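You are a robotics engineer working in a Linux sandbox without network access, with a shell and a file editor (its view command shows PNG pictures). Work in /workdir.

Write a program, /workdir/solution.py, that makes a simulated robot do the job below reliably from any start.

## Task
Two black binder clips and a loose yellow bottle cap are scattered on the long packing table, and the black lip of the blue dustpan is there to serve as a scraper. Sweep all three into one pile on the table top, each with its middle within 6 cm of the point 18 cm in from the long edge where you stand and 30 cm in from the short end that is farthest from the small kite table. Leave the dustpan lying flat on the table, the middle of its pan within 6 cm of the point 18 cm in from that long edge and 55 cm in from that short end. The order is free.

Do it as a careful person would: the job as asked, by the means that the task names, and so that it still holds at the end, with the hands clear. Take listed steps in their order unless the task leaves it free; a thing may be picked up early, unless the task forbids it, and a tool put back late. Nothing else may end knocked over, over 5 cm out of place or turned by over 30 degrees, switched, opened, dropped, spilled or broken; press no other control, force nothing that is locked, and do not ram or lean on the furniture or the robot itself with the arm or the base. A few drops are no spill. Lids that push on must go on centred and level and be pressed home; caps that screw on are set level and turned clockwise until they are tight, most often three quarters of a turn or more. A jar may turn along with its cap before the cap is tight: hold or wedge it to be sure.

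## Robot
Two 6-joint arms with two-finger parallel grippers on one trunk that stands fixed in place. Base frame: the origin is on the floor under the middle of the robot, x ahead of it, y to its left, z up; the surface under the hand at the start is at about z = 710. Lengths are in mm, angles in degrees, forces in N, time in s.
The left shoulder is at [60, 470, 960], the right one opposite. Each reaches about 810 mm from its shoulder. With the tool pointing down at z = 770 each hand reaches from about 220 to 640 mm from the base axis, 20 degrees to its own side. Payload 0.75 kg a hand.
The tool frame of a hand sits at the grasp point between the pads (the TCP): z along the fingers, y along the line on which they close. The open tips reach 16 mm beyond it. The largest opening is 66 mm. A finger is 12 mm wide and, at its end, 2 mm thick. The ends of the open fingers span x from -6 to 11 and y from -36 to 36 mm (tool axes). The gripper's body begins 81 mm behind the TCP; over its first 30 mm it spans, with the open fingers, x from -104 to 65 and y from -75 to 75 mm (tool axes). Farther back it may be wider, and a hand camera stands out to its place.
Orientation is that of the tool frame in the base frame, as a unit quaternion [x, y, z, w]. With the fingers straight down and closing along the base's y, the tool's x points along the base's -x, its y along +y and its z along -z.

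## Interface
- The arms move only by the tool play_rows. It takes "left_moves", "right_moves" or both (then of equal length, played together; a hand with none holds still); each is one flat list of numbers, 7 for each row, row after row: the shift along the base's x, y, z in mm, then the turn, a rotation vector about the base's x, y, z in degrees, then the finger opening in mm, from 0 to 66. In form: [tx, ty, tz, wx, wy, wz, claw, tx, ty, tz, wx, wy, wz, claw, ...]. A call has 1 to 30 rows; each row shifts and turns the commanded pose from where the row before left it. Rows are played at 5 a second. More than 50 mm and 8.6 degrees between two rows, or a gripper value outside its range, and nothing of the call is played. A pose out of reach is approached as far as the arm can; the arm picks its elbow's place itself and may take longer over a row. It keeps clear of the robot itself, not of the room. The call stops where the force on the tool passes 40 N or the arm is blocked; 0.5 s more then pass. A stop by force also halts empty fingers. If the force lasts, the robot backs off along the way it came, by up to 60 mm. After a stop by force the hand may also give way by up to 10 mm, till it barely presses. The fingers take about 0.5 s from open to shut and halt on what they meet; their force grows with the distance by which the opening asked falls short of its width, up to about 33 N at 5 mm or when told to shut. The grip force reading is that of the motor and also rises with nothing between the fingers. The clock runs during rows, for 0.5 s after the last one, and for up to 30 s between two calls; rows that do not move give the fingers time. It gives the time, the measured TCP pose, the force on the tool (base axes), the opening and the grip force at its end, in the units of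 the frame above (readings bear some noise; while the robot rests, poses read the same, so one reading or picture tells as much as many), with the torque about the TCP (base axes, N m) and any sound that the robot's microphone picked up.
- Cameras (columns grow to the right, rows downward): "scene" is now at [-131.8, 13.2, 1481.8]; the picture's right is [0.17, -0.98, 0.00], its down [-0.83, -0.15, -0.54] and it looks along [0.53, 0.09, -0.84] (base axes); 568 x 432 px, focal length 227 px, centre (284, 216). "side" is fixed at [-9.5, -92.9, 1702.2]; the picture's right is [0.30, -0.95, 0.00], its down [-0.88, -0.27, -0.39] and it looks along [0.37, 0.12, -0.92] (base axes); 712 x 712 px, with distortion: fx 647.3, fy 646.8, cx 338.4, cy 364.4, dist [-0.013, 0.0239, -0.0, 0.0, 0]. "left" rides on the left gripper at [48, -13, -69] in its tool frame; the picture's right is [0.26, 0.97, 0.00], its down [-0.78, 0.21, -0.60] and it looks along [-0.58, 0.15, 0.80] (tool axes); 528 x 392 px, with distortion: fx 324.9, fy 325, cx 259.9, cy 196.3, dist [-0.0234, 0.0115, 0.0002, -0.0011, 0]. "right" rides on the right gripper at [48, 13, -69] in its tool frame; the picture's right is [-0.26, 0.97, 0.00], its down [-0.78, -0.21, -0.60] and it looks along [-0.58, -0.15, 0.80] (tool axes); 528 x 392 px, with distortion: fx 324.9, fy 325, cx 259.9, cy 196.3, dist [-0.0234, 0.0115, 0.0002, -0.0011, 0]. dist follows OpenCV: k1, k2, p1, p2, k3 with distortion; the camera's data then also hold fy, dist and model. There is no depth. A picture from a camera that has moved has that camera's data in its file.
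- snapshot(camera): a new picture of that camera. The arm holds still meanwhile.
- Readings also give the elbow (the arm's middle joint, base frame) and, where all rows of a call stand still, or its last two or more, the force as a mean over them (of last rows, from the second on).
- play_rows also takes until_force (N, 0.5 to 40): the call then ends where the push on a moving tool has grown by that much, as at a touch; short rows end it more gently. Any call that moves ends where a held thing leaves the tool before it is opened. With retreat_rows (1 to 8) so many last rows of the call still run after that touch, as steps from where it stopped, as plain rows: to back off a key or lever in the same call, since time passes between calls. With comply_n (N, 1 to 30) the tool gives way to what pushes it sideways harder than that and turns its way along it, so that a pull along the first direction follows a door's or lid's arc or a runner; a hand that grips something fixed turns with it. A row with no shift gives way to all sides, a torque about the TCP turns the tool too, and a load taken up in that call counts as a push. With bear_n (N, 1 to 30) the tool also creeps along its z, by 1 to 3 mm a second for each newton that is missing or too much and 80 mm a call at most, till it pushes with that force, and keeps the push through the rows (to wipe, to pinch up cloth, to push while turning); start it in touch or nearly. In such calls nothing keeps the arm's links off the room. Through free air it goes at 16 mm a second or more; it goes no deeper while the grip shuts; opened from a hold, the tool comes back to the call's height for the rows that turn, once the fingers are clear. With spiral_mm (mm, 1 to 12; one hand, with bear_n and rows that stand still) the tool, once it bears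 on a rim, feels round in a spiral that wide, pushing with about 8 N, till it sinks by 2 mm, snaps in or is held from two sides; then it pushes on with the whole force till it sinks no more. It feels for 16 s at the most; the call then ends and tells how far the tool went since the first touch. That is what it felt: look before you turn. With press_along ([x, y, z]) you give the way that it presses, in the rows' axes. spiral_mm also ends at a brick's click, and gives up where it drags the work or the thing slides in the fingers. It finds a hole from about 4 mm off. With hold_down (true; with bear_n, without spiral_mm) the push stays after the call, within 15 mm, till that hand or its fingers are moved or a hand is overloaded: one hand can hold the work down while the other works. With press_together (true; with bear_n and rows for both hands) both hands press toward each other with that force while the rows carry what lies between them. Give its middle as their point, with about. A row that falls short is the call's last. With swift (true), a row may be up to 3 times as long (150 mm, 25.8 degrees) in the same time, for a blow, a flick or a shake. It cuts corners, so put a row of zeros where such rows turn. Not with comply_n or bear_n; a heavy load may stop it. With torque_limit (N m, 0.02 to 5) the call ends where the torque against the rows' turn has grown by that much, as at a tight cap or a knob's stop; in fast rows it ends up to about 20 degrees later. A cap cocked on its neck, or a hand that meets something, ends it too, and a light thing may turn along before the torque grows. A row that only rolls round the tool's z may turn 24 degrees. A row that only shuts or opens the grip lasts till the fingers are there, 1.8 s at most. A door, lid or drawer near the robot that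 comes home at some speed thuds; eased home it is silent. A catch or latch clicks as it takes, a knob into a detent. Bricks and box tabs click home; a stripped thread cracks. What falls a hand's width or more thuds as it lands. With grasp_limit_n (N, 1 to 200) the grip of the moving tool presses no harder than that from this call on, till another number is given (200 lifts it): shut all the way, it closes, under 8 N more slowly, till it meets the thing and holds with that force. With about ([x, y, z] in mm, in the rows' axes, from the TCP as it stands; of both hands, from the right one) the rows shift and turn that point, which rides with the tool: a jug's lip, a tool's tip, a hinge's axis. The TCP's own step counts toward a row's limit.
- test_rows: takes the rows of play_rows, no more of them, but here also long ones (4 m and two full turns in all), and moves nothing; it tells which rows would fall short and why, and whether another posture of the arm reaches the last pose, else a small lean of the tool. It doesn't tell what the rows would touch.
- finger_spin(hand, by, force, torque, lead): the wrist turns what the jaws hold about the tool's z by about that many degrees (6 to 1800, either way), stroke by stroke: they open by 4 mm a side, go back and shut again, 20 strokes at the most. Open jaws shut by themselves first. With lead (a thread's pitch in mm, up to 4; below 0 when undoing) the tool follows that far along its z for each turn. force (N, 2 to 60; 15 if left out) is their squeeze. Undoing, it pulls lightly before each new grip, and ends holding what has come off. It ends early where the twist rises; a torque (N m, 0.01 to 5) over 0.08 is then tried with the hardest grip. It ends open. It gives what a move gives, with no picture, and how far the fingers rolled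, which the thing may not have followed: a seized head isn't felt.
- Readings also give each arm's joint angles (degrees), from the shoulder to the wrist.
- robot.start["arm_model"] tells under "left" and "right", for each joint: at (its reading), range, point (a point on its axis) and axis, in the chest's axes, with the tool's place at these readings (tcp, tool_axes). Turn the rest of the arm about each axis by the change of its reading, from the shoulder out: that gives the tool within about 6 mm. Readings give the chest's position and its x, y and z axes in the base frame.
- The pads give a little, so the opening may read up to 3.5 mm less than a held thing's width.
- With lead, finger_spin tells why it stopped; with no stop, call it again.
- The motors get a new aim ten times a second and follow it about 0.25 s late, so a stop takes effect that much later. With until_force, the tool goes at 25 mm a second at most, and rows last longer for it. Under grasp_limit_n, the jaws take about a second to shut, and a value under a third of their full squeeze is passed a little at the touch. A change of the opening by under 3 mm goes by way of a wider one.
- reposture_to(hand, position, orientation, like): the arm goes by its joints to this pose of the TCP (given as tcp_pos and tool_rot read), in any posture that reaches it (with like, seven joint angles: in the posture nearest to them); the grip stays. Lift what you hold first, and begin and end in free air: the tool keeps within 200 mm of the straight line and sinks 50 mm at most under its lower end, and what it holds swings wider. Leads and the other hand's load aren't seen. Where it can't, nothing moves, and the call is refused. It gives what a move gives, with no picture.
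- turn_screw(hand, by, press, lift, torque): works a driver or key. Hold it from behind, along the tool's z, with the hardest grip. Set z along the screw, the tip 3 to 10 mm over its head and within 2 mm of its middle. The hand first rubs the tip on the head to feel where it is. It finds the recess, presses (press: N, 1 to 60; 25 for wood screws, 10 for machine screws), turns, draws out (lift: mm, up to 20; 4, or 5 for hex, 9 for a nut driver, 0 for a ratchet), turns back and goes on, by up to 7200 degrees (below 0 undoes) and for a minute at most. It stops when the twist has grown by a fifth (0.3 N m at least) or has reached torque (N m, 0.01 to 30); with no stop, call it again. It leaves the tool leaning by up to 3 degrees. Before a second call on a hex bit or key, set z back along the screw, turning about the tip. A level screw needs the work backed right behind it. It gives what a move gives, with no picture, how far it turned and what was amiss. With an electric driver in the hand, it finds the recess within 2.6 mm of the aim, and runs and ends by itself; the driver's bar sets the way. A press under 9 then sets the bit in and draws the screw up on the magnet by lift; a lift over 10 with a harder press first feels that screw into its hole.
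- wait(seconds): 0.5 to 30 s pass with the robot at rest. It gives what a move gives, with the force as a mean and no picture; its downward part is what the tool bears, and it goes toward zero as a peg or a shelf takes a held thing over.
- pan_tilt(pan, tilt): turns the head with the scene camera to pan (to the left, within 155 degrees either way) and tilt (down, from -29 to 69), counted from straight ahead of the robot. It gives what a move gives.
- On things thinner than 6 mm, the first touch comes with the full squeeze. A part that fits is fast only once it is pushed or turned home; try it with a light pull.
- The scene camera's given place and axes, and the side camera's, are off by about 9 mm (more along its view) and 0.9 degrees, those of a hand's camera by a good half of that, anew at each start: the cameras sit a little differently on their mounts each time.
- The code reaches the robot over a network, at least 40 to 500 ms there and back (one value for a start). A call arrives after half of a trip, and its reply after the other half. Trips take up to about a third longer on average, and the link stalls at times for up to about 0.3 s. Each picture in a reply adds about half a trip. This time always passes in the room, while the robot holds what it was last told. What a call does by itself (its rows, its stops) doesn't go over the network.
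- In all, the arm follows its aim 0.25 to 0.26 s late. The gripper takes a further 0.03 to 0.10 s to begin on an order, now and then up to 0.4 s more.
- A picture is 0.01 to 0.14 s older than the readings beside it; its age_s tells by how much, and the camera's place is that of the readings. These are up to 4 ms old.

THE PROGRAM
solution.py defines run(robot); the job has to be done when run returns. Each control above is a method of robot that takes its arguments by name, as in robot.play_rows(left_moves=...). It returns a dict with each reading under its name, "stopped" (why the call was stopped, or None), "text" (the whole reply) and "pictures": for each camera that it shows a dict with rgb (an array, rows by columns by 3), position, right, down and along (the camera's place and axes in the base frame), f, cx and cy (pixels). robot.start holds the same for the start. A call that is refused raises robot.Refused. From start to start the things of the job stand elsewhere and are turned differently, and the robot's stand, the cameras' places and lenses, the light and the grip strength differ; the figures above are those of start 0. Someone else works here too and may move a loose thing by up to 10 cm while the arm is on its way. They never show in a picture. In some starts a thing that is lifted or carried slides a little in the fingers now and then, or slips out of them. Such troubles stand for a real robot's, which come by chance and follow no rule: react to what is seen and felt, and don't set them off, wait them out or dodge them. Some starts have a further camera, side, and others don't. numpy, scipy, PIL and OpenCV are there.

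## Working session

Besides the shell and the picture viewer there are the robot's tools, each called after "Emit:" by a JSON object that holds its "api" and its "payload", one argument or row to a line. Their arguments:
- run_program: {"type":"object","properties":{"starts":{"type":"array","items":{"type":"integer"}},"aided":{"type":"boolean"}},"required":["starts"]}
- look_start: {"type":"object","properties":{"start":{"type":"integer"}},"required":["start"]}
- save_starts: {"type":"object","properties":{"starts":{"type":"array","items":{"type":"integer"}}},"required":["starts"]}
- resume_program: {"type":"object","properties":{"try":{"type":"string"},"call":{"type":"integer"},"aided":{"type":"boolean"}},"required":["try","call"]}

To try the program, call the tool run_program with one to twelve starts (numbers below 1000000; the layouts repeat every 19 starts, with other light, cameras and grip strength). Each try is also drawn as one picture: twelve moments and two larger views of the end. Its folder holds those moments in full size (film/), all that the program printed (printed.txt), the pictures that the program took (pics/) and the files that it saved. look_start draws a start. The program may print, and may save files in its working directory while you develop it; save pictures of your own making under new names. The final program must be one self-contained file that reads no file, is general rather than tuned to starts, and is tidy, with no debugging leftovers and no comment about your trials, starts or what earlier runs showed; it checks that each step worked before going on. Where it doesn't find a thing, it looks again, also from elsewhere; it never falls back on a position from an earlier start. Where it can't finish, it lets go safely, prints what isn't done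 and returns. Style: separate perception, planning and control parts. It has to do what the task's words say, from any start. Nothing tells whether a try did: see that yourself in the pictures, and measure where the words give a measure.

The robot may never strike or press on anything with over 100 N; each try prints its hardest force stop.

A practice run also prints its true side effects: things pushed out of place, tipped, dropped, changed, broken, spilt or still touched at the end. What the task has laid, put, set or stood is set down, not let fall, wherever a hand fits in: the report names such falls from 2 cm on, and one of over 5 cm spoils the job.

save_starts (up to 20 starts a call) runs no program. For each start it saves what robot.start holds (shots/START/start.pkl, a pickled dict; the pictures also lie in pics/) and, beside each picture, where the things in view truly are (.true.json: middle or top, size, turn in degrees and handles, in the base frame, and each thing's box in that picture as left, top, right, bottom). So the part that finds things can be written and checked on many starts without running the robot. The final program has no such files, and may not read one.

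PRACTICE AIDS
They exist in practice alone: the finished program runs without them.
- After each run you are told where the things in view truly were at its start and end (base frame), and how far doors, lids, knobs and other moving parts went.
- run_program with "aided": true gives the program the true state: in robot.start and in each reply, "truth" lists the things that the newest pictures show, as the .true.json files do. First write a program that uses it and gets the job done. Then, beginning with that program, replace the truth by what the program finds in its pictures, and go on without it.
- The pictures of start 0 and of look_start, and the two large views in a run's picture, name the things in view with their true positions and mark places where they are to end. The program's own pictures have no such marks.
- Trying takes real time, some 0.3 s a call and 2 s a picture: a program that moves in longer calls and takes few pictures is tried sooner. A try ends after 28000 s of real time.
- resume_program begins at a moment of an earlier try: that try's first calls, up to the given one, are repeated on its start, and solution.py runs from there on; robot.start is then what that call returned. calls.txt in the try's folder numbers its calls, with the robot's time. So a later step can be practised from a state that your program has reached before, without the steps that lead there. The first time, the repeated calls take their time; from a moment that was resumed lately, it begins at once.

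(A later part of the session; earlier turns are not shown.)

```bash
cd /workdir && ls . src dev runs && wc -l src/* && cat src/00_head.py src/10_perception.py
```

```text
.:
dev
pics
runs
shots
solution.py
src
start0

dev:
base.py
build.sh
cal.py
data.py
ed.py
fing.py
lay.py
mont.py
ov.py
panfit.py
show.sh
sim.py
sol.py
t.py
tp.py
util.py
v0.py
v1.py
worlds.pkl
wrap.py

runs:
002_start5
003_start5
004_start11
004_start24
004_start5
005_start5
006_start24
006_start43
006_start5
007_start24
008_start24
009_start100
009_start101
009_start102
009_start103
009_start104
009_start95
009_start96
009_start97
009_start98
009_start99
010_start105
010_start106
010_start107
010_start108
010_start109
010_start110
010_start111
010_start112
010_start113

src:
00_head.py
10_perception.py
20_planning.py
30_control.py
40_job.py
  147 src/00_head.py
  414 src/10_perception.py
  401 src/20_planning.py
  124 src/30_control.py
  264 src/40_job.py
 1350 total
"""Sweep two binder clips and a bottle cap into a pile with a dustpan's lip.

The dustpan is pinched at the root of its handle. That pinch acts as a hinge:
in the air the pan hangs lip down with its handle resting against the hand, and
on the table the lip bears only the pan's own weight. The lip either pushes a
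thing ahead of the pan or draws it back toward the hand. Where one arm cannot
reach, it lays the pan down for the other.

Parts: geometry, perception, planning, control, and the job that joins them.
Lengths are in mm and angles in degrees, in the base frame unless noted.
"""
import copy
import itertools
from dataclasses import dataclass

import cv2
import numpy as np
from scipy import ndimage
from scipy.optimize import least_squares
from scipy.spatial.transform import Rotation

# =============================================================================
# Geometry
# =============================================================================

# The task: places are (in from the long edge, in from the short end).
TABLE_Z = 710.0
PILE_PLACE = (180.0, 300.0)
PAN_PLACE = (180.0, 550.0)
LITTER = ("cap", "clip", "clip")
LITTER_Z = TABLE_Z + 8.0

# The robot.
HANDS = ("left", "right")
SIDE = {"left": 1.0, "right": -1.0}
OTHER = {"left": "right", "right": "left"}
SHOULDER = {hand: np.array([60.0, 470.0 * SIDE[hand], 960.0]) for hand in HANDS}
UPPER_ARM, FOREARM, WRIST_TO_TCP = 306.0, 300.0, 200.0
PLATE_FRONT, PLATE_BACK, PLATE_HALF_WIDTH = 169.3, -233.6, 580.5
PLATE_TOP, PLATE_BOTTOM = 850.5, 800.0
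TOOL_DOWN = np.diag([-1.0, 1.0, -1.0])
OPEN = 66.0
OPEN_FINGER = np.array([[-2.3, 33, 16.7], [7.9, 33, 16.7], [-8.3, 33, -15],
                        [14.8, 33, -15], [-8.3, 46, -15], [14.8, 46, -15]])

# The dustpan, in its own frame: the origin is the middle of the lip's edge and
# x runs from the handle to the lip.
PAN_HALF_WIDTH, PAN_DEPTH, PAN_HEIGHT, PAN_LENGTH = 121.5, 215.5, 48.0, 341.0
LIP_DEPTH = 45.0
PAN_MIDDLE = np.array([-118.0, 0.0, 0.0])
GRIP = np.array([-234.0, 0.0, 41.0])


def wrap(angle):
    return (angle + 180.0) % 360.0 - 180.0


def length(vectors):
    return np.linalg.norm(vectors, axis=-1)


def bearing(vectors):
    return np.degrees(np.arctan2(vectors[..., 1], vectors[..., 0]))


def heading(angle):
    """Unit vectors in the table's plane."""
    angle = np.radians(angle)
    return np.stack([np.cos(angle), np.sin(angle)], axis=-1)


def at_height(xy, z):
    xy = np.asarray(xy, float)
    z = np.broadcast_to(z, xy.shape[:-1])
    return np.concatenate([xy, z[..., None]], axis=-1)


def turn(axis, angle):
    """Rotation matrices about "x", "y" or "z"."""
    k = "xyz".index(axis)
    i, j = (k + 1) % 3, (k + 2) % 3
    angle = np.radians(angle)
    matrix = np.zeros(np.shape(angle) + (3, 3))
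    matrix[..., k, k] = 1.0
    matrix[..., i, i] = matrix[..., j, j] = np.cos(angle)
    matrix[..., j, i] = np.sin(angle)
    matrix[..., i, j] = -np.sin(angle)
    return matrix


def from_rotvec(vector):
    return Rotation.from_rotvec(np.array(vector, float), degrees=True).as_matrix()


def to_rotvec(matrix):
    return Rotation.from_matrix(matrix).as_rotvec(degrees=True)


@dataclass
class Pose:
    """A rigid pose, or an array of them."""
    pos: np.ndarray
    rot: np.ndarray

    def __getitem__(self, index):
        return Pose(self.pos[index], self.rot[index])

    def point(self, local):
        return self.pos + self.rot @ np.asarray(local, float)

    def points(self, local):
        return self.pos[..., None, :] + local @ np.swapaxes(self.rot, -1, -2)

    def nudged(self, shift, rotvec, pivot):
        """This pose turned about a point and then shifted."""
        rot = from_rotvec(rotvec)
        return Pose(pivot + shift + rot @ (self.pos - pivot), rot @ self.rot)

    @property
    def yaw(self):
        """Where the lip points, both for the pan and for a tool that holds it."""
        return wrap(bearing(self.rot[..., 1]) - 90.0)


def pan_pose(lip, yaw, pitch=0.0, lift=0.0):
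    return Pose(at_height(lip, TABLE_Z + lift), turn("z", yaw) @ turn("y", pitch))


@dataclass
class Table:
    """The table's near corner on the robot's left, away from the kite table."""
    corner: np.ndarray
    yaw: float

    def place(self, from_edge, from_end):
        return self.corner + from_edge * heading(self.yaw) + from_end * heading(self.yaw - 90)

    def from_edge(self, xy):
        return (xy - self.corner) @ heading(self.yaw)

    def from_end(self, xy):
        return (xy - self.corner) @ heading(self.yaw - 90)

    def inset(self, xy):
        return np.minimum(self.from_edge(xy), self.from_end(xy))


# =============================================================================
# Perception
# =============================================================================

EDGE_BEVEL = 5.0
MAP_CELL = 2.0
MAP_ORIGIN = np.array([60.0, -760.0])
MAP_XY = MAP_ORIGIN + MAP_CELL * np.moveaxis(np.indices((400, 720)), 0, -1)


class View:
    """An undistorted picture with its camera's pose and its colour features."""

    def __init__(self, picture):
        axes = np.array([picture[key] for key in ("right", "down", "along")], float)
        self.camera = Pose(np.array(picture["position"], float), axes.T)
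        self.focal = np.array([picture["f"], picture.get("fy", picture["f"])], float)
        self.centre = np.array([picture["cx"], picture["cy"]], float) - 0.5
        rgb = np.asarray(picture["rgb"], np.float32)
        lens = np.diag([*self.focal, 1.0])
        lens[:2, 2] = self.centre
        dist = np.array(picture.get("dist", np.zeros(5)), float)
        maps = cv2.initUndistortRectifyMap(lens, dist, None, lens, rgb.shape[1::-1], cv2.CV_32FC1)
        rgb = cv2.remap(rgb, *maps, cv2.INTER_LINEAR, borderMode=cv2.BORDER_REPLICATE)
        red, green, blue = cv2.split(cv2.GaussianBlur(rgb, (0, 0), 0.6))

        warmth = (red - blue) / (red + blue + 20)
        tint = (green - red) / (green + red + 20)
        wood = (warmth > 0.22) & (np.abs(tint + 0.13) < 0.08) & (red > 90)

        def of_wood(feature, usual):
            return float(np.median(feature[wood])) if wood.any() else usual

        # These three are 1 on the bare table; greenness is 0 there.
        self.light = red / of_wood(red, 185.0)
        self.chroma = (red - blue) / of_wood(red - blue, 95.0)
        self.warmth = warmth / of_wood(warmth, 0.32)
        self.greenness = tint - of_wood(tint, -0.13)
        self.blue = (warmth < -0.09) & (blue - red > 18)
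        self.bluish = (warmth < 0.02) & (blue - green > 0.075 * (blue + green + 20))
        self.black = ~self.blue & (self.chroma < 0.5) & (self.light < 0.62)

    def seen_from(self, camera):
        view = copy.copy(self)
        view.camera = camera
        return view

    def nudged(self, error):
        return self.seen_from(self.camera.nudged(error[:3], error[3:6], self.camera.pos))

    def project(self, points):
        local = (points - self.camera.pos) @ self.camera.rot
        return local[..., :2] / np.maximum(local[..., 2:], 1.0) * self.focal + self.centre

    def ground(self, pixels, z=TABLE_Z):
        """Where the rays through pixels meet a level plane."""
        rays = at_height((pixels - self.centre) / self.focal, 1.0) @ self.camera.rot.T
        reach = (z - self.camera.pos[2]) / np.minimum(rays[..., 2:], -1e-3)
        return self.camera.pos[:2] + rays[..., :2] * reach

    def sample(self, feature, points):
        """A feature's values at a grid of points; 0 outside the picture."""
        pixels = self.project(points).astype(np.float32)
        return cv2.remap(feature.astype(np.float32), pixels, None, cv2.INTER_LINEAR)

    def top_view(self, feature, z=TABLE_Z):
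        return self.sample(feature, at_height(MAP_XY, z))

    def shows(self, pixels):
        size = np.array(self.light.shape[::-1])
        return np.all((pixels > 3) & (pixels < size - 4), axis=-1)


def robust_fit(residuals, spread, scales, starts=None):
    """Fit corrections of a known spread about zero, ignoring ever finer outliers."""
    spread = np.array(spread, float)

    def weighted(x, scale):
        error = residuals(x) / scale
        return np.r_[np.sign(error) * np.sqrt(np.log1p(error ** 2)), x / spread]

    x = np.zeros(len(spread))
    if starts is not None:
        x = min(np.array(starts, float), key=lambda s: np.sum(weighted(s, scales[0]) ** 2))
    for scale in scales:
        x = x + spread * least_squares(lambda step: weighted(x + spread * step, scale),
                                       np.zeros(len(x)), ftol=1e-4, max_nfev=30).x
    return x


def largest_region(mask):
    labels, count = ndimage.label(mask)
    if not count:
        return mask
    return labels == 1 + np.argmax(np.bincount(labels.ravel())[1:])


def zero_crossings(feature, where):
    """Subpixel (column, row) places within a mask where a feature changes sign."""
    found = []
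    for dx, dy in ((1, 0), (0, 1)):
        there = feature[dy:, dx:]
        window = np.s_[:there.shape[0], :there.shape[1]]
        rows, cols = np.nonzero((feature[window] * there < 0) & where[window])
        share = feature[rows, cols] / (feature[rows, cols] - there[rows, cols])
        found.append(np.c_[cols + dx * share, rows + dy * share])
    return np.vstack(found)


def thinned(points, count=200):
    return points[::max(1, len(points) // count)]


def outline_distance(pixels, shapes):
    """Signed distance to the outline of several convex shapes, given by their corners."""
    distance = np.full(len(pixels), np.inf)
    for corners in shapes:
        hull = corners[cv2.convexHull(corners.astype(np.float32), returnPoints=False)[:, 0]]
        sides = np.roll(hull, -1, axis=0) - hull
        normals = sides[:, ::-1] * [1, -1] / (length(sides)[:, None] + 1e-9)
        normals = np.vstack([normals, np.eye(2), -np.eye(2)])
        distance = np.minimum(distance, (pixels @ normals.T - (hull @ normals.T).max(0)).max(1))
    return distance


# ----------------------------------------------------------------- cameras ---

def calibrate_head(view):
    """The scene camera's true pose, from the edges of the robot's own plate."""
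    rim = [(PLATE_FRONT, y, 0) for y in np.linspace(-330, 330, 40)]
    for side in (-1, 1):
        rim += [(PLATE_BACK, side * y, 180) for y in np.linspace(90, 520, 20)]
        rim += [(x, side * PLATE_HALF_WIDTH, side * 90) for x in np.linspace(-220, 160, 30)]
    places, outward = np.array(rim)[:, :2], heading(np.array(rim)[:, 2])
    error = np.zeros(6)
    for search, scales in ((45, (12, 3)), (8, (1,))):
        steps = np.arange(-search, search, 0.5)
        probes = at_height(places[:, None] + outward[:, None] * steps[:, None], PLATE_TOP)
        guess = view.nudged(error)
        rise = ndimage.gaussian_filter1d(guess.sample(view.light, probes), 4, order=1)
        pixels = guess.project(probes[np.arange(len(probes)), rise.argmax(1)])
        good = (rise.max(1) > 0.01) & view.shows(pixels)

        def residuals(x):
            offsets = view.nudged(x).ground(pixels, PLATE_TOP) - places
            return (offsets * outward).sum(1)[good]

        error = robust_fit(residuals, [6, 6, 10, 0.7, 0.7, 0.7], scales, [error])
    return view.nudged(error).camera


def calibrate_hand(view, tool, finger_mask):
    """A hand camera's view, moved to where its open fingers show it to sit."""
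    fingers = [tool.points(OPEN_FINGER * [1, side, 1]) for side in (-1, 1)]
    dark = ndimage.binary_opening(finger_mask, np.ones((5, 5)))
    pixels = zero_crossings(ndimage.gaussian_filter(dark * 1.0, 1) - 0.5, np.ones_like(dark))
    tips = view.project(np.array([finger[:2].mean(0) for finger in fingers]))
    pixels = thinned(pixels[length(pixels[:, None] - tips).min(1) < 65])

    def residuals(shift):
        return outline_distance(pixels, [view.project(f - shift) for f in fingers])

    starts = list(itertools.product(np.arange(-10, 11, 2.5), repeat=3))
    return view.nudged(np.r_[robust_fit(residuals, [2, 2, 2], (4, 1), starts), np.zeros(3)])


# ------------------------------------------------------------------- table ---

def table_top(view):
    """The table's surface in the top view, shaded parts included."""
    wood = (view.chroma > 0.5) | ((view.warmth > 0.85) & (view.chroma > 0.26))
    return largest_region(ndimage.binary_opening(view.top_view(wood) > 0.5, iterations=2))


def short_end_points(view):
    """Points of the top view where the lit table top ends on the left."""
    wood = view.top_view((view.chroma > 0.45) & (view.light > 0.68)) > 0.5
    wood = largest_region(ndimage.binary_opening(wood, iterations=2))
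    rows = np.flatnonzero(wood.any(1))
    cols = wood.shape[1] - 1 - wood[rows, ::-1].argmax(1)
    points = MAP_XY[rows, cols] + [0, EDGE_BEVEL]
    return points[view.shows(view.project(at_height(points, TABLE_Z)))]


def long_edge_points(view):
    """Points of the top view where the table top ends toward the robot."""
    wood = table_top(view)
    cols = np.flatnonzero(wood.any(0))
    points = MAP_XY[wood[:, cols].argmax(0), cols] - [EDGE_BEVEL, 0]
    return points[view.shows(view.project(at_height(points, TABLE_Z)))]


def straight_part(points, direction):
    """Most of the points that lie on one line running roughly in a direction."""
    best = points[:0]
    for angle in direction + np.arange(-12, 12.1, 0.5):
        across = points @ heading(angle + 90)
        together = np.abs(across[:, None] - across) < 3.0
        if len(points) and together.sum(1).max() > len(best):
            best = points[together[together.sum(1).argmax()]]
    return best


def find_short_end(scene):
    """A table whose short end is right and whose long edge is yet to be found, or None."""
    points = straight_part(short_end_points(scene), 0.0)
    if len(points) < 50:
        return None
    slope, offset = np.polyfit(points[:, 0], points[:, 1], 1)
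    return Table(np.array([0.0, offset]), float(np.degrees(np.arctan(slope))))


def register(view, table, landmarks, edge_known):
    """Correct a hand camera's view by the table's edges and by litter placed before.

    Returns the view and the table, or None where too little is seen to do so.
    """
    def pixels_of(points, z):
        return view.project(at_height(np.reshape(points, (-1, 2)), z))

    edge = straight_part(long_edge_points(view), 90.0)
    if len(edge) < 50:
        return None
    end = short_end_points(view)
    end = straight_part(end[np.abs(table.from_end(end)) < 70], 0.0)
    edge_pixels = thinned(pixels_of(edge, TABLE_Z), 12)
    end_pixels = thinned(pixels_of(end if len(end) > 40 else [], TABLE_Z), 6)
    pairs = [(seen.xy, mark.xy) for seen in find_litter(view) for mark in landmarks
             if seen.kind == mark.kind and length(seen.xy - mark.xy) < 90]
    seen_pixels = pixels_of([seen for seen, _ in pairs], LITTER_Z)
    marks = np.reshape([mark for _, mark in pairs], (-1, 2))

    def residuals(x):
        guess = view.nudged(x)
        return np.r_[table.from_edge(guess.ground(edge_pixels)) - x[6],
                     table.from_end(guess.ground(end_pixels)),
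                     np.repeat(guess.ground(seen_pixels, LITTER_Z) - marks, 4)]

    start = np.r_[np.zeros(6), 0.0 if edge_known else np.median(table.from_edge(edge))]
    spread = [6, 6, 6, 3, 3, 3, 0.1 if edge_known else 1000.0]
    x = robust_fit(residuals, spread, (25, 8, 3), [start])
    view = view.nudged(x)
    if not edge_known and not np.any(length(view.ground(seen_pixels, LITTER_Z) - marks) < 8):
        return None
    return view, Table(table.place(x[6], 0.0), table.yaw)


# ------------------------------------------------------------------ litter ---

@dataclass
class Sighting:
    kind: str
    xy: np.ndarray
    strength: float


def small_regions(mask, smallest, widest):
    """Index arrays of the top view's regions with at least an area and at most a width."""
    labels, _ = ndimage.label(mask, np.ones((3, 3)))
    for number, box in enumerate(ndimage.find_objects(labels), start=1):
        region = labels[box] == number
        if max(region.shape) * MAP_CELL <= widest:
            rows, cols = np.nonzero(ndimage.binary_opening(region, iterations=2))
            if len(rows) * MAP_CELL ** 2 >= smallest:
                yield rows + box[0].start, cols + box[1].start


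def find_litter(view, table=None):
    """The cap and the clips that stand free in a view, the surest first."""
    light, chroma, warmth, greenness = (
        view.top_view(f, LITTER_Z) for f in (view.light, view.chroma, view.warmth, view.greenness))
    around = ndimage.uniform_filter(1.0 * ((chroma > 0.5) & (greenness > -0.045)), 45)

    def on_table(cells):
        return around[cells].mean() > 0.4 and (
            table is None or table.inset(MAP_XY[cells].mean(0)) > -10)

    caps, clips = [], []
    for cells in small_regions((greenness > 0.055) & (warmth > 0.6) & (light > 0.35), 350, 80):
        if on_table(cells):
            caps.append(Sighting("cap", MAP_XY[cells].mean(0), greenness[cells].sum()))
    for cells in small_regions((light < 0.5) | (chroma < 0.3), 300, 130):
        blackness = 1 - np.percentile(light[cells], 10)
        if blackness > 0.58 and np.median(greenness[cells]) > 0.02 and on_table(cells):
            clips += [Sighting("clip", xy, blackness) for xy in clip_middles(MAP_XY[cells], view)]
    caps.sort(key=lambda seen: -seen.strength)
    clips.sort(key=lambda seen: -seen.strength)
    return caps[:1] + clips[:2]


def clip_middles(points, view):
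    """The middle of a black patch, or two middles if it is too large for one clip."""
    middle = points.mean(0)
    slant = length(middle - view.camera.pos[:2]) / (view.camera.pos[2] - LITTER_Z)
    if len(points) * MAP_CELL ** 2 < 1150 + 300 * slant:
        return [middle]
    along = (points - middle) @ np.linalg.svd(points - middle, full_matrices=False)[2][0]
    return [points[along < 0].mean(0), points[along >= 0].mean(0)]


def find_clutter(scene, table, litter, pan):
    """Top-view mask of whatever else lies on the table, clear film included."""
    warmth = ndimage.gaussian_filter(scene.top_view(scene.warmth), 2)
    greenness = ndimage.gaussian_filter(scene.top_view(scene.greenness), 2)
    clutter = (warmth < 0.87) | (np.abs(greenness) > 0.04)
    plate_edge = scene.ground(scene.project(np.array([PLATE_FRONT, 0.0, PLATE_TOP])))
    clutter &= (table.inset(MAP_XY) > 16) & (MAP_XY[..., 0] > plate_edge[0] + 16)
    for thing in litter:
        clutter &= length(MAP_XY - thing.xy) > 42
    pixels = scene.project(at_height(MAP_XY[clutter], TABLE_Z))
    clutter[clutter] = outline_distance(pixels, pan_shapes(scene, pan)) > 4
    return ndimage.binary_opening(clutter, iterations=5)


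# ----------------------------------------------------------------- dustpan ---

def pan_solids():
    """Convex parts of the dustpan: its tray, its two side walls and its handle."""
    wall = np.array([[-PAN_DEPTH, PAN_HALF_WIDTH, PAN_HEIGHT], [-PAN_DEPTH, PAN_HALF_WIDTH - 1.5, 0],
                     [-1, PAN_HALF_WIDTH, 0], [-164, PAN_HALF_WIDTH, PAN_HEIGHT - 2]])
    walls = [wall, wall * [1, -1, 1]]
    circle = heading(np.arange(0, 360, 45))
    handle = [np.c_[np.full(8, x), radius * circle + [0, z]] for x, radius, z in
              ((-PAN_DEPTH, 12.6, 39.2), (-325.5, 11.5, 50.3), (-PAN_LENGTH, 4.0, 50.3))]
    return [np.vstack([w[:3] for w in walls]), *walls, np.vstack(handle)]


PAN_SOLIDS = pan_solids()


def pan_shapes(view, pan):
    return [view.project(pan.points(solid)) for solid in PAN_SOLIDS]


def match_outline(view, blue, pan_at, spread, scales, starts=None):
    """Fit pan_at(x) to a blue region. Returns x and the share of its outline that agrees."""
    background = np.maximum(view.chroma - 0.3, np.where(view.blue, -1, view.light - 0.62))
    blue_outline = zero_crossings(background, ndimage.binary_dilation(blue, iterations=2))
    if len(blue_outline) < 25:
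        return np.zeros(len(spread)), 0.0
    inside = thinned(np.argwhere(blue)[:, ::-1], 60)

    def distance(pixels, x):
        return outline_distance(pixels, pan_shapes(view, pan_at(x)))

    def fit(outline, scales, starts):
        pixels = np.vstack([inside, thinned(outline)])
        least = np.where(np.arange(len(pixels)) < len(inside), 0.0, -np.inf)
        return robust_fit(lambda x: np.maximum(distance(pixels, x), least), spread, scales, starts)

    x = fit(blue_outline, scales, starts)
    # The black lip's edge is told from other dark things by lying on the first fit.
    edges = zero_crossings(background, ndimage.maximum_filter(blue, 41))
    x = fit(edges[np.abs(distance(edges, x)) < 4 * scales[-1]], scales[-1:], [x])
    return x, float(np.mean(np.abs(distance(blue_outline, x)) < 1.5 * scales[-1]))


def blue_on_table(scene):
    """The largest blue region over the table's near part."""
    xy = scene.ground(np.moveaxis(np.indices(scene.blue.shape)[::-1], 0, -1))
    near = np.all((xy > MAP_XY[0, 0]) & (xy < MAP_XY[-1, -1]), axis=-1)
    return largest_region(scene.blue & near)


def find_pan(scene):
    """The pose of the dustpan lying flat on the table, or None."""
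    blue = blue_on_table(scene)
    if blue.sum() < 150:
        return None
    middle = scene.ground(np.argwhere(blue).mean(0)[::-1], TABLE_Z + 20)
    best, best_share = None, 0.6
    for yaw in range(0, 360, 30):
        def pan_at(x):
            return pan_pose(middle + x[:2] + 145 * heading(yaw + x[2]), wrap(yaw + x[2]))

        x, share = match_outline(scene, blue, pan_at, [40, 40, 20], (5, 0.7))
        if share > best_share:
            best, best_share = pan_at(x), share
    return best


def tool_over_pan(view, tool, pan):
    """The true pose of a hand, read as `tool`, whose camera looks down on the pan; or None."""
    def pan_at(x):
        return pan.nudged(-x[:3], -x[3:], tool.pos + x[:3])

    blue = ndimage.binary_opening(view.blue | view.bluish, iterations=2)
    blue = ndimage.binary_propagation(view.blue & blue, mask=blue)
    x, share = match_outline(view, blue, pan_at, [3, 3, 3, 1.5, 1.5, 1.5], (20, 5, 1.2))
    believable = share > 0.55 and length(x[:3]) < 20 and length(x[3:]) < 16
    return tool.nudged(x[:3], x[3:], tool.pos) if believable else None


def held_pan_error(scene, pan):
    """How the held pan differs from where it is thought to hang, or None if it is not seen.

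    Returns a shift, a turn about the grip, and a further swing about the hinge.
    """
    grip = pan.point(GRIP)

    def parts(x):
        return x[:3], pan.rot @ [x[3], 0, x[4]], x[5]

    def pan_at(x):
        shift, rotvec, swing = parts(x)
        return pan.nudged(0, pan.rot[:, 1] * swing, grip).nudged(shift, rotvec, grip)

    blue = scene.blue.copy()
    blue[blue] = outline_distance(np.argwhere(blue)[:, ::-1], pan_shapes(scene, pan)) < 35
    starts = [[0, 0, 0, roll, 0, swing] for roll in (-10, 0, 10) for swing in range(-20, 41, 5)]
    x, share = match_outline(scene, blue, pan_at, [2, 2, 2, 1.2, 1.2, 6], (4, 0.7), starts)
    return parts(x) if share > 0.6 else None
```

```bash
cd /workdir && cat src/20_planning.py
```

```text
# =============================================================================
# Planning
# =============================================================================

# The hinge angle is the pan's pitch plus the tool's lean away from the lip.
HANGING = 40.0          # usual hinge angle at which the handle rests against the hand
HINGE_PLAY = 9.0        # kept free while the lip is on the table
HOVER = 62.0            # the lip's height between strokes
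ABOVE_GRIP = 80.0       # the open hand's height over the handle
MAX_REACH = 586.0       # from the shoulder to the wrist
PLATE_GAP = 20.0

# For each kind of thing: its reach from its visible middle (a clip has wires),
# how far short of the pile's point it is left, and how far off it may end.
THING_REACH = {"cap": 17.0, "clip": 40.0}
STOP_SHORT = {"cap": 22.0, "clip": 16.0}
IN_PILE = {"cap": 45.0, "clip": 36.0}
PAN_IN_PLACE = 45.0

HAND_POINTS = np.array(list(itertools.product((-104, -45, 10, 65), (-75, 0, 75), (-81, -125))))
PAN_POINTS = np.array(
    [(-x, side * PAN_HALF_WIDTH, top * min(PAN_HEIGHT, 0.3 * x))
     for x in np.linspace(0, PAN_DEPTH, 6) for side in (-1, 1) for top in (0, 1)]
    + [(-x, 0, z) for x in (260, 300, PAN_LENGTH) for z in (35, 62)])
TRAY_POINTS = np.array(list(itertools.product(
    np.linspace(-PAN_DEPTH, 0, 6), np.linspace(-PAN_HALF_WIDTH, PAN_HALF_WIDTH, 7), [0])))
UP = np.array([0.0, 0.0, 1.0])


@dataclass
class World:
    """What is known of the table and the things on it."""
    table: Table
    clutter: np.ndarray
    litter: list

    @property
    def pile(self):
        return self.table.place(*PILE_PLACE)

    @property
    def pan_goal(self):
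        return self.table.place(*PAN_PLACE)

    def strays(self):
        return [t for t in self.litter if length(t.xy - self.pile) > IN_PILE[t.kind]]

    def pan_in_place(self, pan):
        return length(pan.point(PAN_MIDDLE)[:2] - self.pan_goal) < PAN_IN_PLACE

    def cluttered(self, xy):
        cells = np.round((xy - MAP_ORIGIN) / MAP_CELL).astype(int)
        cells = np.clip(cells, 0, np.array(self.clutter.shape) - 1)
        return self.clutter[cells[..., 0], cells[..., 1]]


def combinations(*choices):
    """One flat array for each list of choices, together running through them all."""
    return [a.ravel().astype(float) for a in np.meshgrid(*choices, indexing="ij")]


def lack(value, wanted):
    return np.maximum(wanted - value, 0.0)


# -------------------------------------------------------------------- arms ---

def tool_holding(pan, hinge):
    return Pose(pan.point(GRIP), pan.rot @ turn("y", -hinge) @ TOOL_DOWN)


def pan_held_by(tool, hinge):
    rot = tool.rot @ TOOL_DOWN @ turn("y", hinge)
    return Pose(tool.pos - rot @ GRIP, rot)


def raised(pose, height):
    return Pose(pose.pos + height * UP, pose.rot)


def lookout(hand, x, y):
    """A tool pose whose camera looks down and inward along the table's near strip."""
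    side = SIDE[hand]
    rot = turn("y", 16.0) @ turn("z", -105.0 * side) @ turn("y", 5.0) @ TOOL_DOWN
    return Pose(np.array([x, side * y, 1045.0]), rot)


PARKED = {hand: lookout(hand, 385.0, 410.0) for hand in HANDS}
LOOKOUTS = {hand: [lookout(hand, 330.0, 230.0), lookout(hand, 470.0, 260.0)] for hand in HANDS}


def posture(hand, tool):
    """The elbow, the wrist and the wrist's roll, bend and twist for tool poses."""
    wrist = tool.point([0, 0, -WRIST_TO_TCP])
    arm = wrist - SHOULDER[hand]
    span = np.clip(length(arm), 50.0, UPPER_ARM + FOREARM - 0.1)
    rise = np.arctan2(arm[..., 2], length(arm[..., :2])) + np.arccos(
        (UPPER_ARM ** 2 + span ** 2 - FOREARM ** 2) / (2 * UPPER_ARM * span))
    outward = heading(bearing(arm))
    elbow = SHOULDER[hand] + UPPER_ARM * at_height(outward * np.cos(rise)[..., None], np.sin(rise))
    forearm = (wrist - elbow) / length(wrist - elbow)[..., None]
    sideways = at_height(heading(bearing(arm) + 90), 0.0)
    fingers = tool.rot[..., 2]
    roll = np.arctan2((fingers * sideways).sum(-1), (fingers * np.cross(sideways, forearm)).sum(-1))
    local = (forearm[..., None, :] @ tool.rot)[..., 0, :]
    bend = np.arccos(np.clip(local[..., 2], -1, 1))
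    twist = np.arctan2(-local[..., 1], -local[..., 0])
    return elbow, wrist, np.degrees(roll), np.degrees(bend), np.degrees(twist)


def trunk_gap(points):
    """The least distance of points from the plate, its legs and the arms' bases."""
    x, y, z = np.moveaxis(points, -1, 0)
    ahead, off_level = x - PLATE_FRONT, np.maximum(PLATE_BOTTOM - z, z - PLATE_TOP)
    plate = np.where((ahead > 0) & (off_level > 0), np.hypot(ahead, off_level),
                     np.maximum(ahead, off_level))
    posts = np.where((np.abs(y) > 330) | (z < PLATE_BOTTOM), x - 110.0, np.inf)
    return np.minimum(plate, posts).min(-1)


def hands_gap(tool, other_tool):
    return length(tool.point([0, 0, -100]) - other_tool.point([0, 0, -100])) - 260.0


def slack(hand, tool, pan=None):
    """Roughly how many mm tool poses stay from every limit; below 0 they are not allowed."""
    _, wrist, roll, bend, twist = posture(hand, tool)
    span = length(wrist - SHOULDER[hand])
    limits = [MAX_REACH - span, length(wrist[..., :2] - SHOULDER[hand][:2]) - 150,
              3 * (70 - np.abs(roll)), 3 * (bend - 12), 3 * (121 - bend), 3 * (166 - np.abs(twist)),
              trunk_gap(tool.points(HAND_POINTS)) - PLATE_GAP / 2,
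              hands_gap(tool, PARKED[OTHER[hand]])]
    if pan is not None:
        limits.append(trunk_gap(pan.points(PAN_POINTS)) - PLATE_GAP)
    return np.min(limits, axis=0)


def between(hand, start, end, step, turn_step):
    """Tool poses from just after start to end, turning the way that the wrist can."""
    def wound_yaw(tool):
        _, wrist, _, _, twist = posture(hand, tool)
        near = bearing(wrist - SHOULDER[hand]) + twist
        return near + wrap(tool.yaw - near)

    yaws = wound_yaw(start), wound_yaw(end)
    tilt = turn("z", -yaws[0]) @ start.rot
    change = to_rotvec(turn("z", -yaws[1]) @ end.rot @ tilt.T)
    count = int(max(length(end.pos - start.pos) / step,
                    length(change + (yaws[1] - yaws[0]) * UP) / turn_step)) + 1
    share = np.arange(1, count + 1) / count
    return Pose(start.pos + np.outer(share, end.pos - start.pos),
                turn("z", np.interp(share, [0, 1], yaws)) @ from_rotvec(np.outer(share, change)) @ tilt)


def plan_carry(hand, start, end, hinge):
    """Waypoints that take the hanging pan from one tool pose to another, or None."""
    def slack_at(tools):
        return np.min(slack(hand, tools, pan_held_by(tools, hinge)))

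    def slack_along(way):
        return min(slack_at(between(hand, a, b, 30, 10)) for a, b in zip([start] + way, way))

    hubs = [np.array([x, SIDE[hand] * y]) for x in (330, 380, 430, 480) for y in (40, 130, 220, 310)]
    hubs.sort(key=lambda hub: length(hub - start.pos[:2]) + length(hub - end.pos[:2]))
    ways = [[end]] + [[Pose(at_height(hub, p.pos[2]), p.rot) for p in (start, end)] + [end]
                      for hub in hubs]
    for wanted in (15.0, 0.0):
        for way in ways:
            if slack_along(way) >= min(wanted, slack_at(start), slack_at(end)) - 3:
                return way
    return None


def hiding(hand, tool, pan, eye, places):
    """How deep (mm) the arm and the pan reach into the lines of sight to places."""
    elbow, wrist, *_ = posture(hand, tool)
    links = [elbow + share * (end - elbow) for end in (wrist, SHOULDER[hand])
             for share in np.linspace(0, 1, 5)]
    balls = [(np.stack(links, axis=-2), 65.0), (tool.points(HAND_POINTS), 40.0),
             (pan.points(np.vstack([TRAY_POINTS, PAN_POINTS])), 50.0)]
    depth = np.zeros(tool.pos.shape[:-1])
    for xy in places:
        sight = at_height(xy, LITTER_Z) - eye
        sight /= length(sight)
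        depth += np.max([lack(length(np.cross(centres - eye, sight)).min(-1), radius)
                         for centres, radius in balls], axis=0)
    return depth


def plan_stand_aside(world, hand, tool, hinge, eye, places):
    """Waypoints to a near pose in which the hanging pan hides none of the places."""
    if hiding(hand, tool, pan_held_by(tool, hinge), eye, places) == 0:
        return []
    x, y, yaw, pitch = combinations(range(280, 561, 40), SIDE[hand] * np.arange(-80, 481, 40),
                                    tool.yaw + np.arange(-120, 121, 30), (30, 45))
    hanging = tool_holding(pan_pose(np.c_[x, y], yaw, pitch, HOVER), hinge)
    tools = Pose(np.c_[x, y, hanging.pos[:, 2]], hanging.rot)
    pans = pan_held_by(tools, hinge)
    cost = (length(tools.pos - tool.pos) + 2.5 * np.abs(yaw - tool.yaw)
            + 25 * hiding(hand, tools, pans, eye, places)
            + 8 * lack(world.table.inset(pans.point([-150, 0, 0])[:, :2]), 90))
    cost[slack(hand, tools, pans) < 15] = np.inf
    ways = (plan_carry(hand, tool, tools[i], hinge) for i in np.argsort(cost)[:8])
    return next((way for way in ways if way), [])


# ----------------------------------------------------------------- strokes ---

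@dataclass
class Stroke:
    """One straight pass of the lip over the table."""
    score: float
    start: np.ndarray
    end: np.ndarray
    yaw: float
    pitch: float
    hover_pitch: float
    expected: list

    def lip_at(self, travel):
        return self.start + travel * heading(bearing(self.end - self.start))

    def on_table(self, lip, hinge):
        return tool_holding(pan_pose(lip, self.yaw, self.pitch), hinge - HINGE_PLAY)

    def in_air(self, lip, hinge, lift=HOVER):
        return tool_holding(pan_pose(lip, self.yaw, self.hover_pitch, lift), hinge)


BACK_OFF = 22.0


def work_left(world, thing, xy):
    """A cost for a thing lying at xy: one more stroke unless it is well inside the pile."""
    distance = length(xy - world.pile)
    outside = np.clip((distance - IN_PILE[thing.kind] + 14) / 14, 0, 1)
    awkward = lack(xy[..., 0], PLATE_FRONT + 100) + lack(world.table.inset(xy), 90)
    return 0.6 * distance + 90 * outside + 2 * awkward + 40 * world.cluttered(xy)


def plan_stroke(world, hand, hinge, target, done=()):
    """The best stroke of a hand that brings a thing nearer to the pile, or None."""
    to_pile = world.pile - target.xy
    veer, share, offset, pitch, drawn = combinations(
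        (0, -5, 5, -11, 11, -20, 20, -32, 32, -45, 45, -60, 60), (1, 0.65, 0.35),
        (0, -30, 30, -55, 55, -80, 80), (30, 36, 42, 49, 56), (0, 1))
    course = bearing(to_pile) + veer
    ahead, across = heading(course), heading(course + 90)
    yaw = wrap(course + 180 * drawn)
    hover_pitch = pitch + HINGE_PLAY * (1 - drawn)

    # The pan's underside meets a thing sooner than the lip's edge does.
    overhang = 15.0 / np.tan(np.radians(pitch))
    contact = 17.0 + drawn * overhang
    run_up = THING_REACH[target.kind] + 18.0 + drawn * overhang
    travel = run_up - contact + share * (ahead @ to_pile - STOP_SHORT[target.kind])
    start = target.xy - ahead * run_up[:, None] + across * offset[:, None]
    end = start + ahead * travel[:, None]

    allowed = np.ones(len(yaw), bool)
    score = -0.004 * offset ** 2 - 0.06 * (pitch - 39 - 6 * drawn) ** 2 - 5 * drawn
    expected = []
    for thing in world.litter:
        along = ((thing.xy - start) * ahead).sum(1)
        beside = np.abs(((thing.xy - start) * across).sum(1)) - PAN_HALF_WIDTH
        reach = THING_REACH[thing.kind]
        under_pan = (along > 0) == (drawn > 0)
        landing = np.hypot(lack(under_pan * overhang, np.abs(along)), np.maximum(beside, 0))
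        allowed &= landing > 25
        score -= 4 * lack(landing, reach + 12)
        shove = np.where((along > 0) & (beside < 28), lack(along, travel + contact), 0.0)
        grazed = (shove > 0) & (beside > -30)
        after = thing.xy + ahead * (shove * ~grazed)[:, None]
        score += work_left(world, thing, thing.xy) - work_left(world, thing, after)
        score -= grazed * np.minimum(shove, 40)
        farthest = thing.xy + ahead * shove[:, None]
        allowed &= world.table.inset(farthest) >= min(70, world.table.inset(thing.xy) - 5)
        allowed &= farthest[:, 0] >= min(PLATE_FRONT + 80, thing.xy[0] - 5)
        if thing is target:
            allowed &= length(after - world.pile) < length(to_pile) - 10
        expected.append(after)

    lip = start[:, None] + across[:, None] * np.linspace(-125, 125, 21)[:, None]
    swept = lip[:, None] + (end - start)[:, None, None] * np.linspace(0, 1, 12)[:, None, None]
    score -= world.cluttered(swept).mean((1, 2)) * 250 * np.abs(travel) / 35
    overboard = (world.table.inset(lip) < 8).mean(1)
    allowed &= (overboard < 0.6) | (drawn > 0)
    score -= overboard * np.where(drawn > 0, 20, 50)
    for earlier in done:
        score -= 30 * ((length(start - earlier.start) < 25) & (np.abs(wrap(yaw - earlier.yaw)) < 15))

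    room = np.inf
    for lips, air_lips in ((start, start), (end, end - BACK_OFF * ahead)):
        for pans, angle in ((pan_pose(lips, yaw, pitch), hinge - HINGE_PLAY),
                            (pan_pose(air_lips, yaw, hover_pitch, HOVER), hinge)):
            room = np.minimum(room, slack(hand, tool_holding(pans, angle), pans))
    score = np.where(allowed & (room >= 0), score - lack(room, 20), -np.inf)
    i = np.argmax(score)
    if not np.isfinite(score[i]):
        return None
    return Stroke(score[i], start[i], end[i], yaw[i], pitch[i], hover_pitch[i],
                  [after[i] for after in expected])


def choose_stroke(world, hand, hinge, done, loyalty):
    """The hand's best stroke, leaving out things that the other does better by `loyalty`."""
    strokes = []
    for thing in world.strays():
        own = plan_stroke(world, hand, hinge, thing, done)
        other = own and plan_stroke(world, OTHER[hand], HANGING, thing, done)
        if own and (other is None or own.score > other.score - loyalty):
            strokes.append(own)
    return max(strokes, key=lambda stroke: stroke.score, default=None)


# ------------------------------------------------- picking up, laying down ---

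@dataclass
class Rest:
    """Where the pan lies, and how a hand gets it up from there or down to there."""
    lip: np.ndarray
    yaw: np.ndarray
    lean: np.ndarray
    slide: np.ndarray   # away from the plate, before the pan's rear comes up

    def __getitem__(self, index):
        return Rest(self.lip[index], self.yaw[index], self.lean[index], self.slide[index])

    def stages(self, hinge):
        """Pairs of tool and pan poses, from lying flat to hanging."""
        out = self.lip + np.multiply.outer(self.slide, [1.0, 0.0])
        steepest = hinge - self.lean
        stages = []
        for lip, pitch, lift in ((self.lip, 0.0, 0), (self.lip, 4.0, 0), (out, 6.0, 0),
                                 (out, 3 + steepest / 2, 0), (out, steepest, 0), (out, steepest, HOVER)):
            pan = pan_pose(lip, self.yaw, pitch, lift)
            stages.append((tool_holding(pan, pitch + self.lean), pan))
        return stages

    def slack(self, hand, hinge):
        stages = self.stages(hinge)
        return np.min([slack(hand, raised(stages[0][0], ABOVE_GRIP))]
                      + [slack(hand, *stage) for stage in stages], axis=0)

    def effort(self):
        return 0.03 * (self.lean - 8) ** 2 + 0.15 * self.slide

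    def litter_gap(self, litter):
        """The least distance between the tray and the things, all along the slide."""
        gap = np.full(np.shape(self.yaw), np.inf)
        for thing, share in itertools.product(litter, (0, 0.5, 1)):
            away = thing.xy - self.lip - np.multiply.outer(self.slide, [share, 0])
            along = np.abs((away * heading(self.yaw)).sum(-1) + PAN_DEPTH / 2)
            beside = np.abs((away * heading(self.yaw + 90)).sum(-1))
            distance = np.hypot(lack(PAN_DEPTH / 2, along), lack(PAN_HALF_WIDTH, beside))
            gap = np.minimum(gap, distance - THING_REACH[thing.kind])
        return gap


LEANS = (-12, 0, 8, 16, 24)
SLIDES = (0, 35, 70, 120)


def plan_rests(world, hand, hinge, lips, yaws):
    """For each flat pose of the pan, a hand's best Rest and its cost (inf if there is none)."""
    index, lean, slide = combinations(range(len(yaws)), LEANS, SLIDES)
    rests = Rest(lips[index.astype(int)], yaws[index.astype(int)], lean, slide)
    room = rests.slack(hand, hinge)
    cost = rests.effort() + 1.5 * lack(room, 25) + 2 * lack(rests.litter_gap(world.litter), 15)
    cost = np.where(room >= 0, cost, np.inf).reshape(len(yaws), -1)
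    return rests[np.arange(len(yaws)) * cost.shape[1] + cost.argmin(1)], cost.min(1)


def plan_pick_up(world, hand, pan):
    rests, cost = plan_rests(world, hand, HANGING, pan.pos[None, :2], np.array([pan.yaw]))
    return rests[0] if np.isfinite(cost[0]) else None


def plan_lay_down(world, hand, hinge, taker=None):
    """Where to lay the pan: at its goal, or near it for a hand to take again; or None."""
    offsets = np.arange(-24, 25, 12) if taker is None else np.arange(-160, 161, 32)
    dx, dy, yaws = combinations(offsets, offsets, range(-180, 180, 15))
    lips = world.pan_goal + np.c_[dx, dy] - PAN_MIDDLE[0] * heading(yaws)
    pans = pan_pose(lips, yaws)
    trays = pans.points(TRAY_POINTS)[..., :2]
    inset = world.table.inset(trays).min(1)
    gap = Rest(lips, yaws, 0 * yaws, 0 * yaws).litter_gap(world.litter)
    cost = (np.hypot(dx, dy) * (1.2 if taker is None else 0.1) + lack(inset, 25)
            + 600 * world.cluttered(trays).mean(1))
    for thing in world.litter:
        cost += 0.4 * lack(length(pans.point([-300, 0, 0])[:, :2] - thing.xy), 90)
    free = np.flatnonzero((inset > 0) & (gap > 8))
    if not len(free):
        return None
    rests, own_cost = plan_rests(world, hand, hinge, lips[free], yaws[free])
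    cost = cost[free] + own_cost
    if taker is not None:
        cost += plan_rests(world, taker, HANGING, lips[free], yaws[free])[1]
    return rests[np.argmin(cost)] if np.isfinite(cost.min()) else None
```

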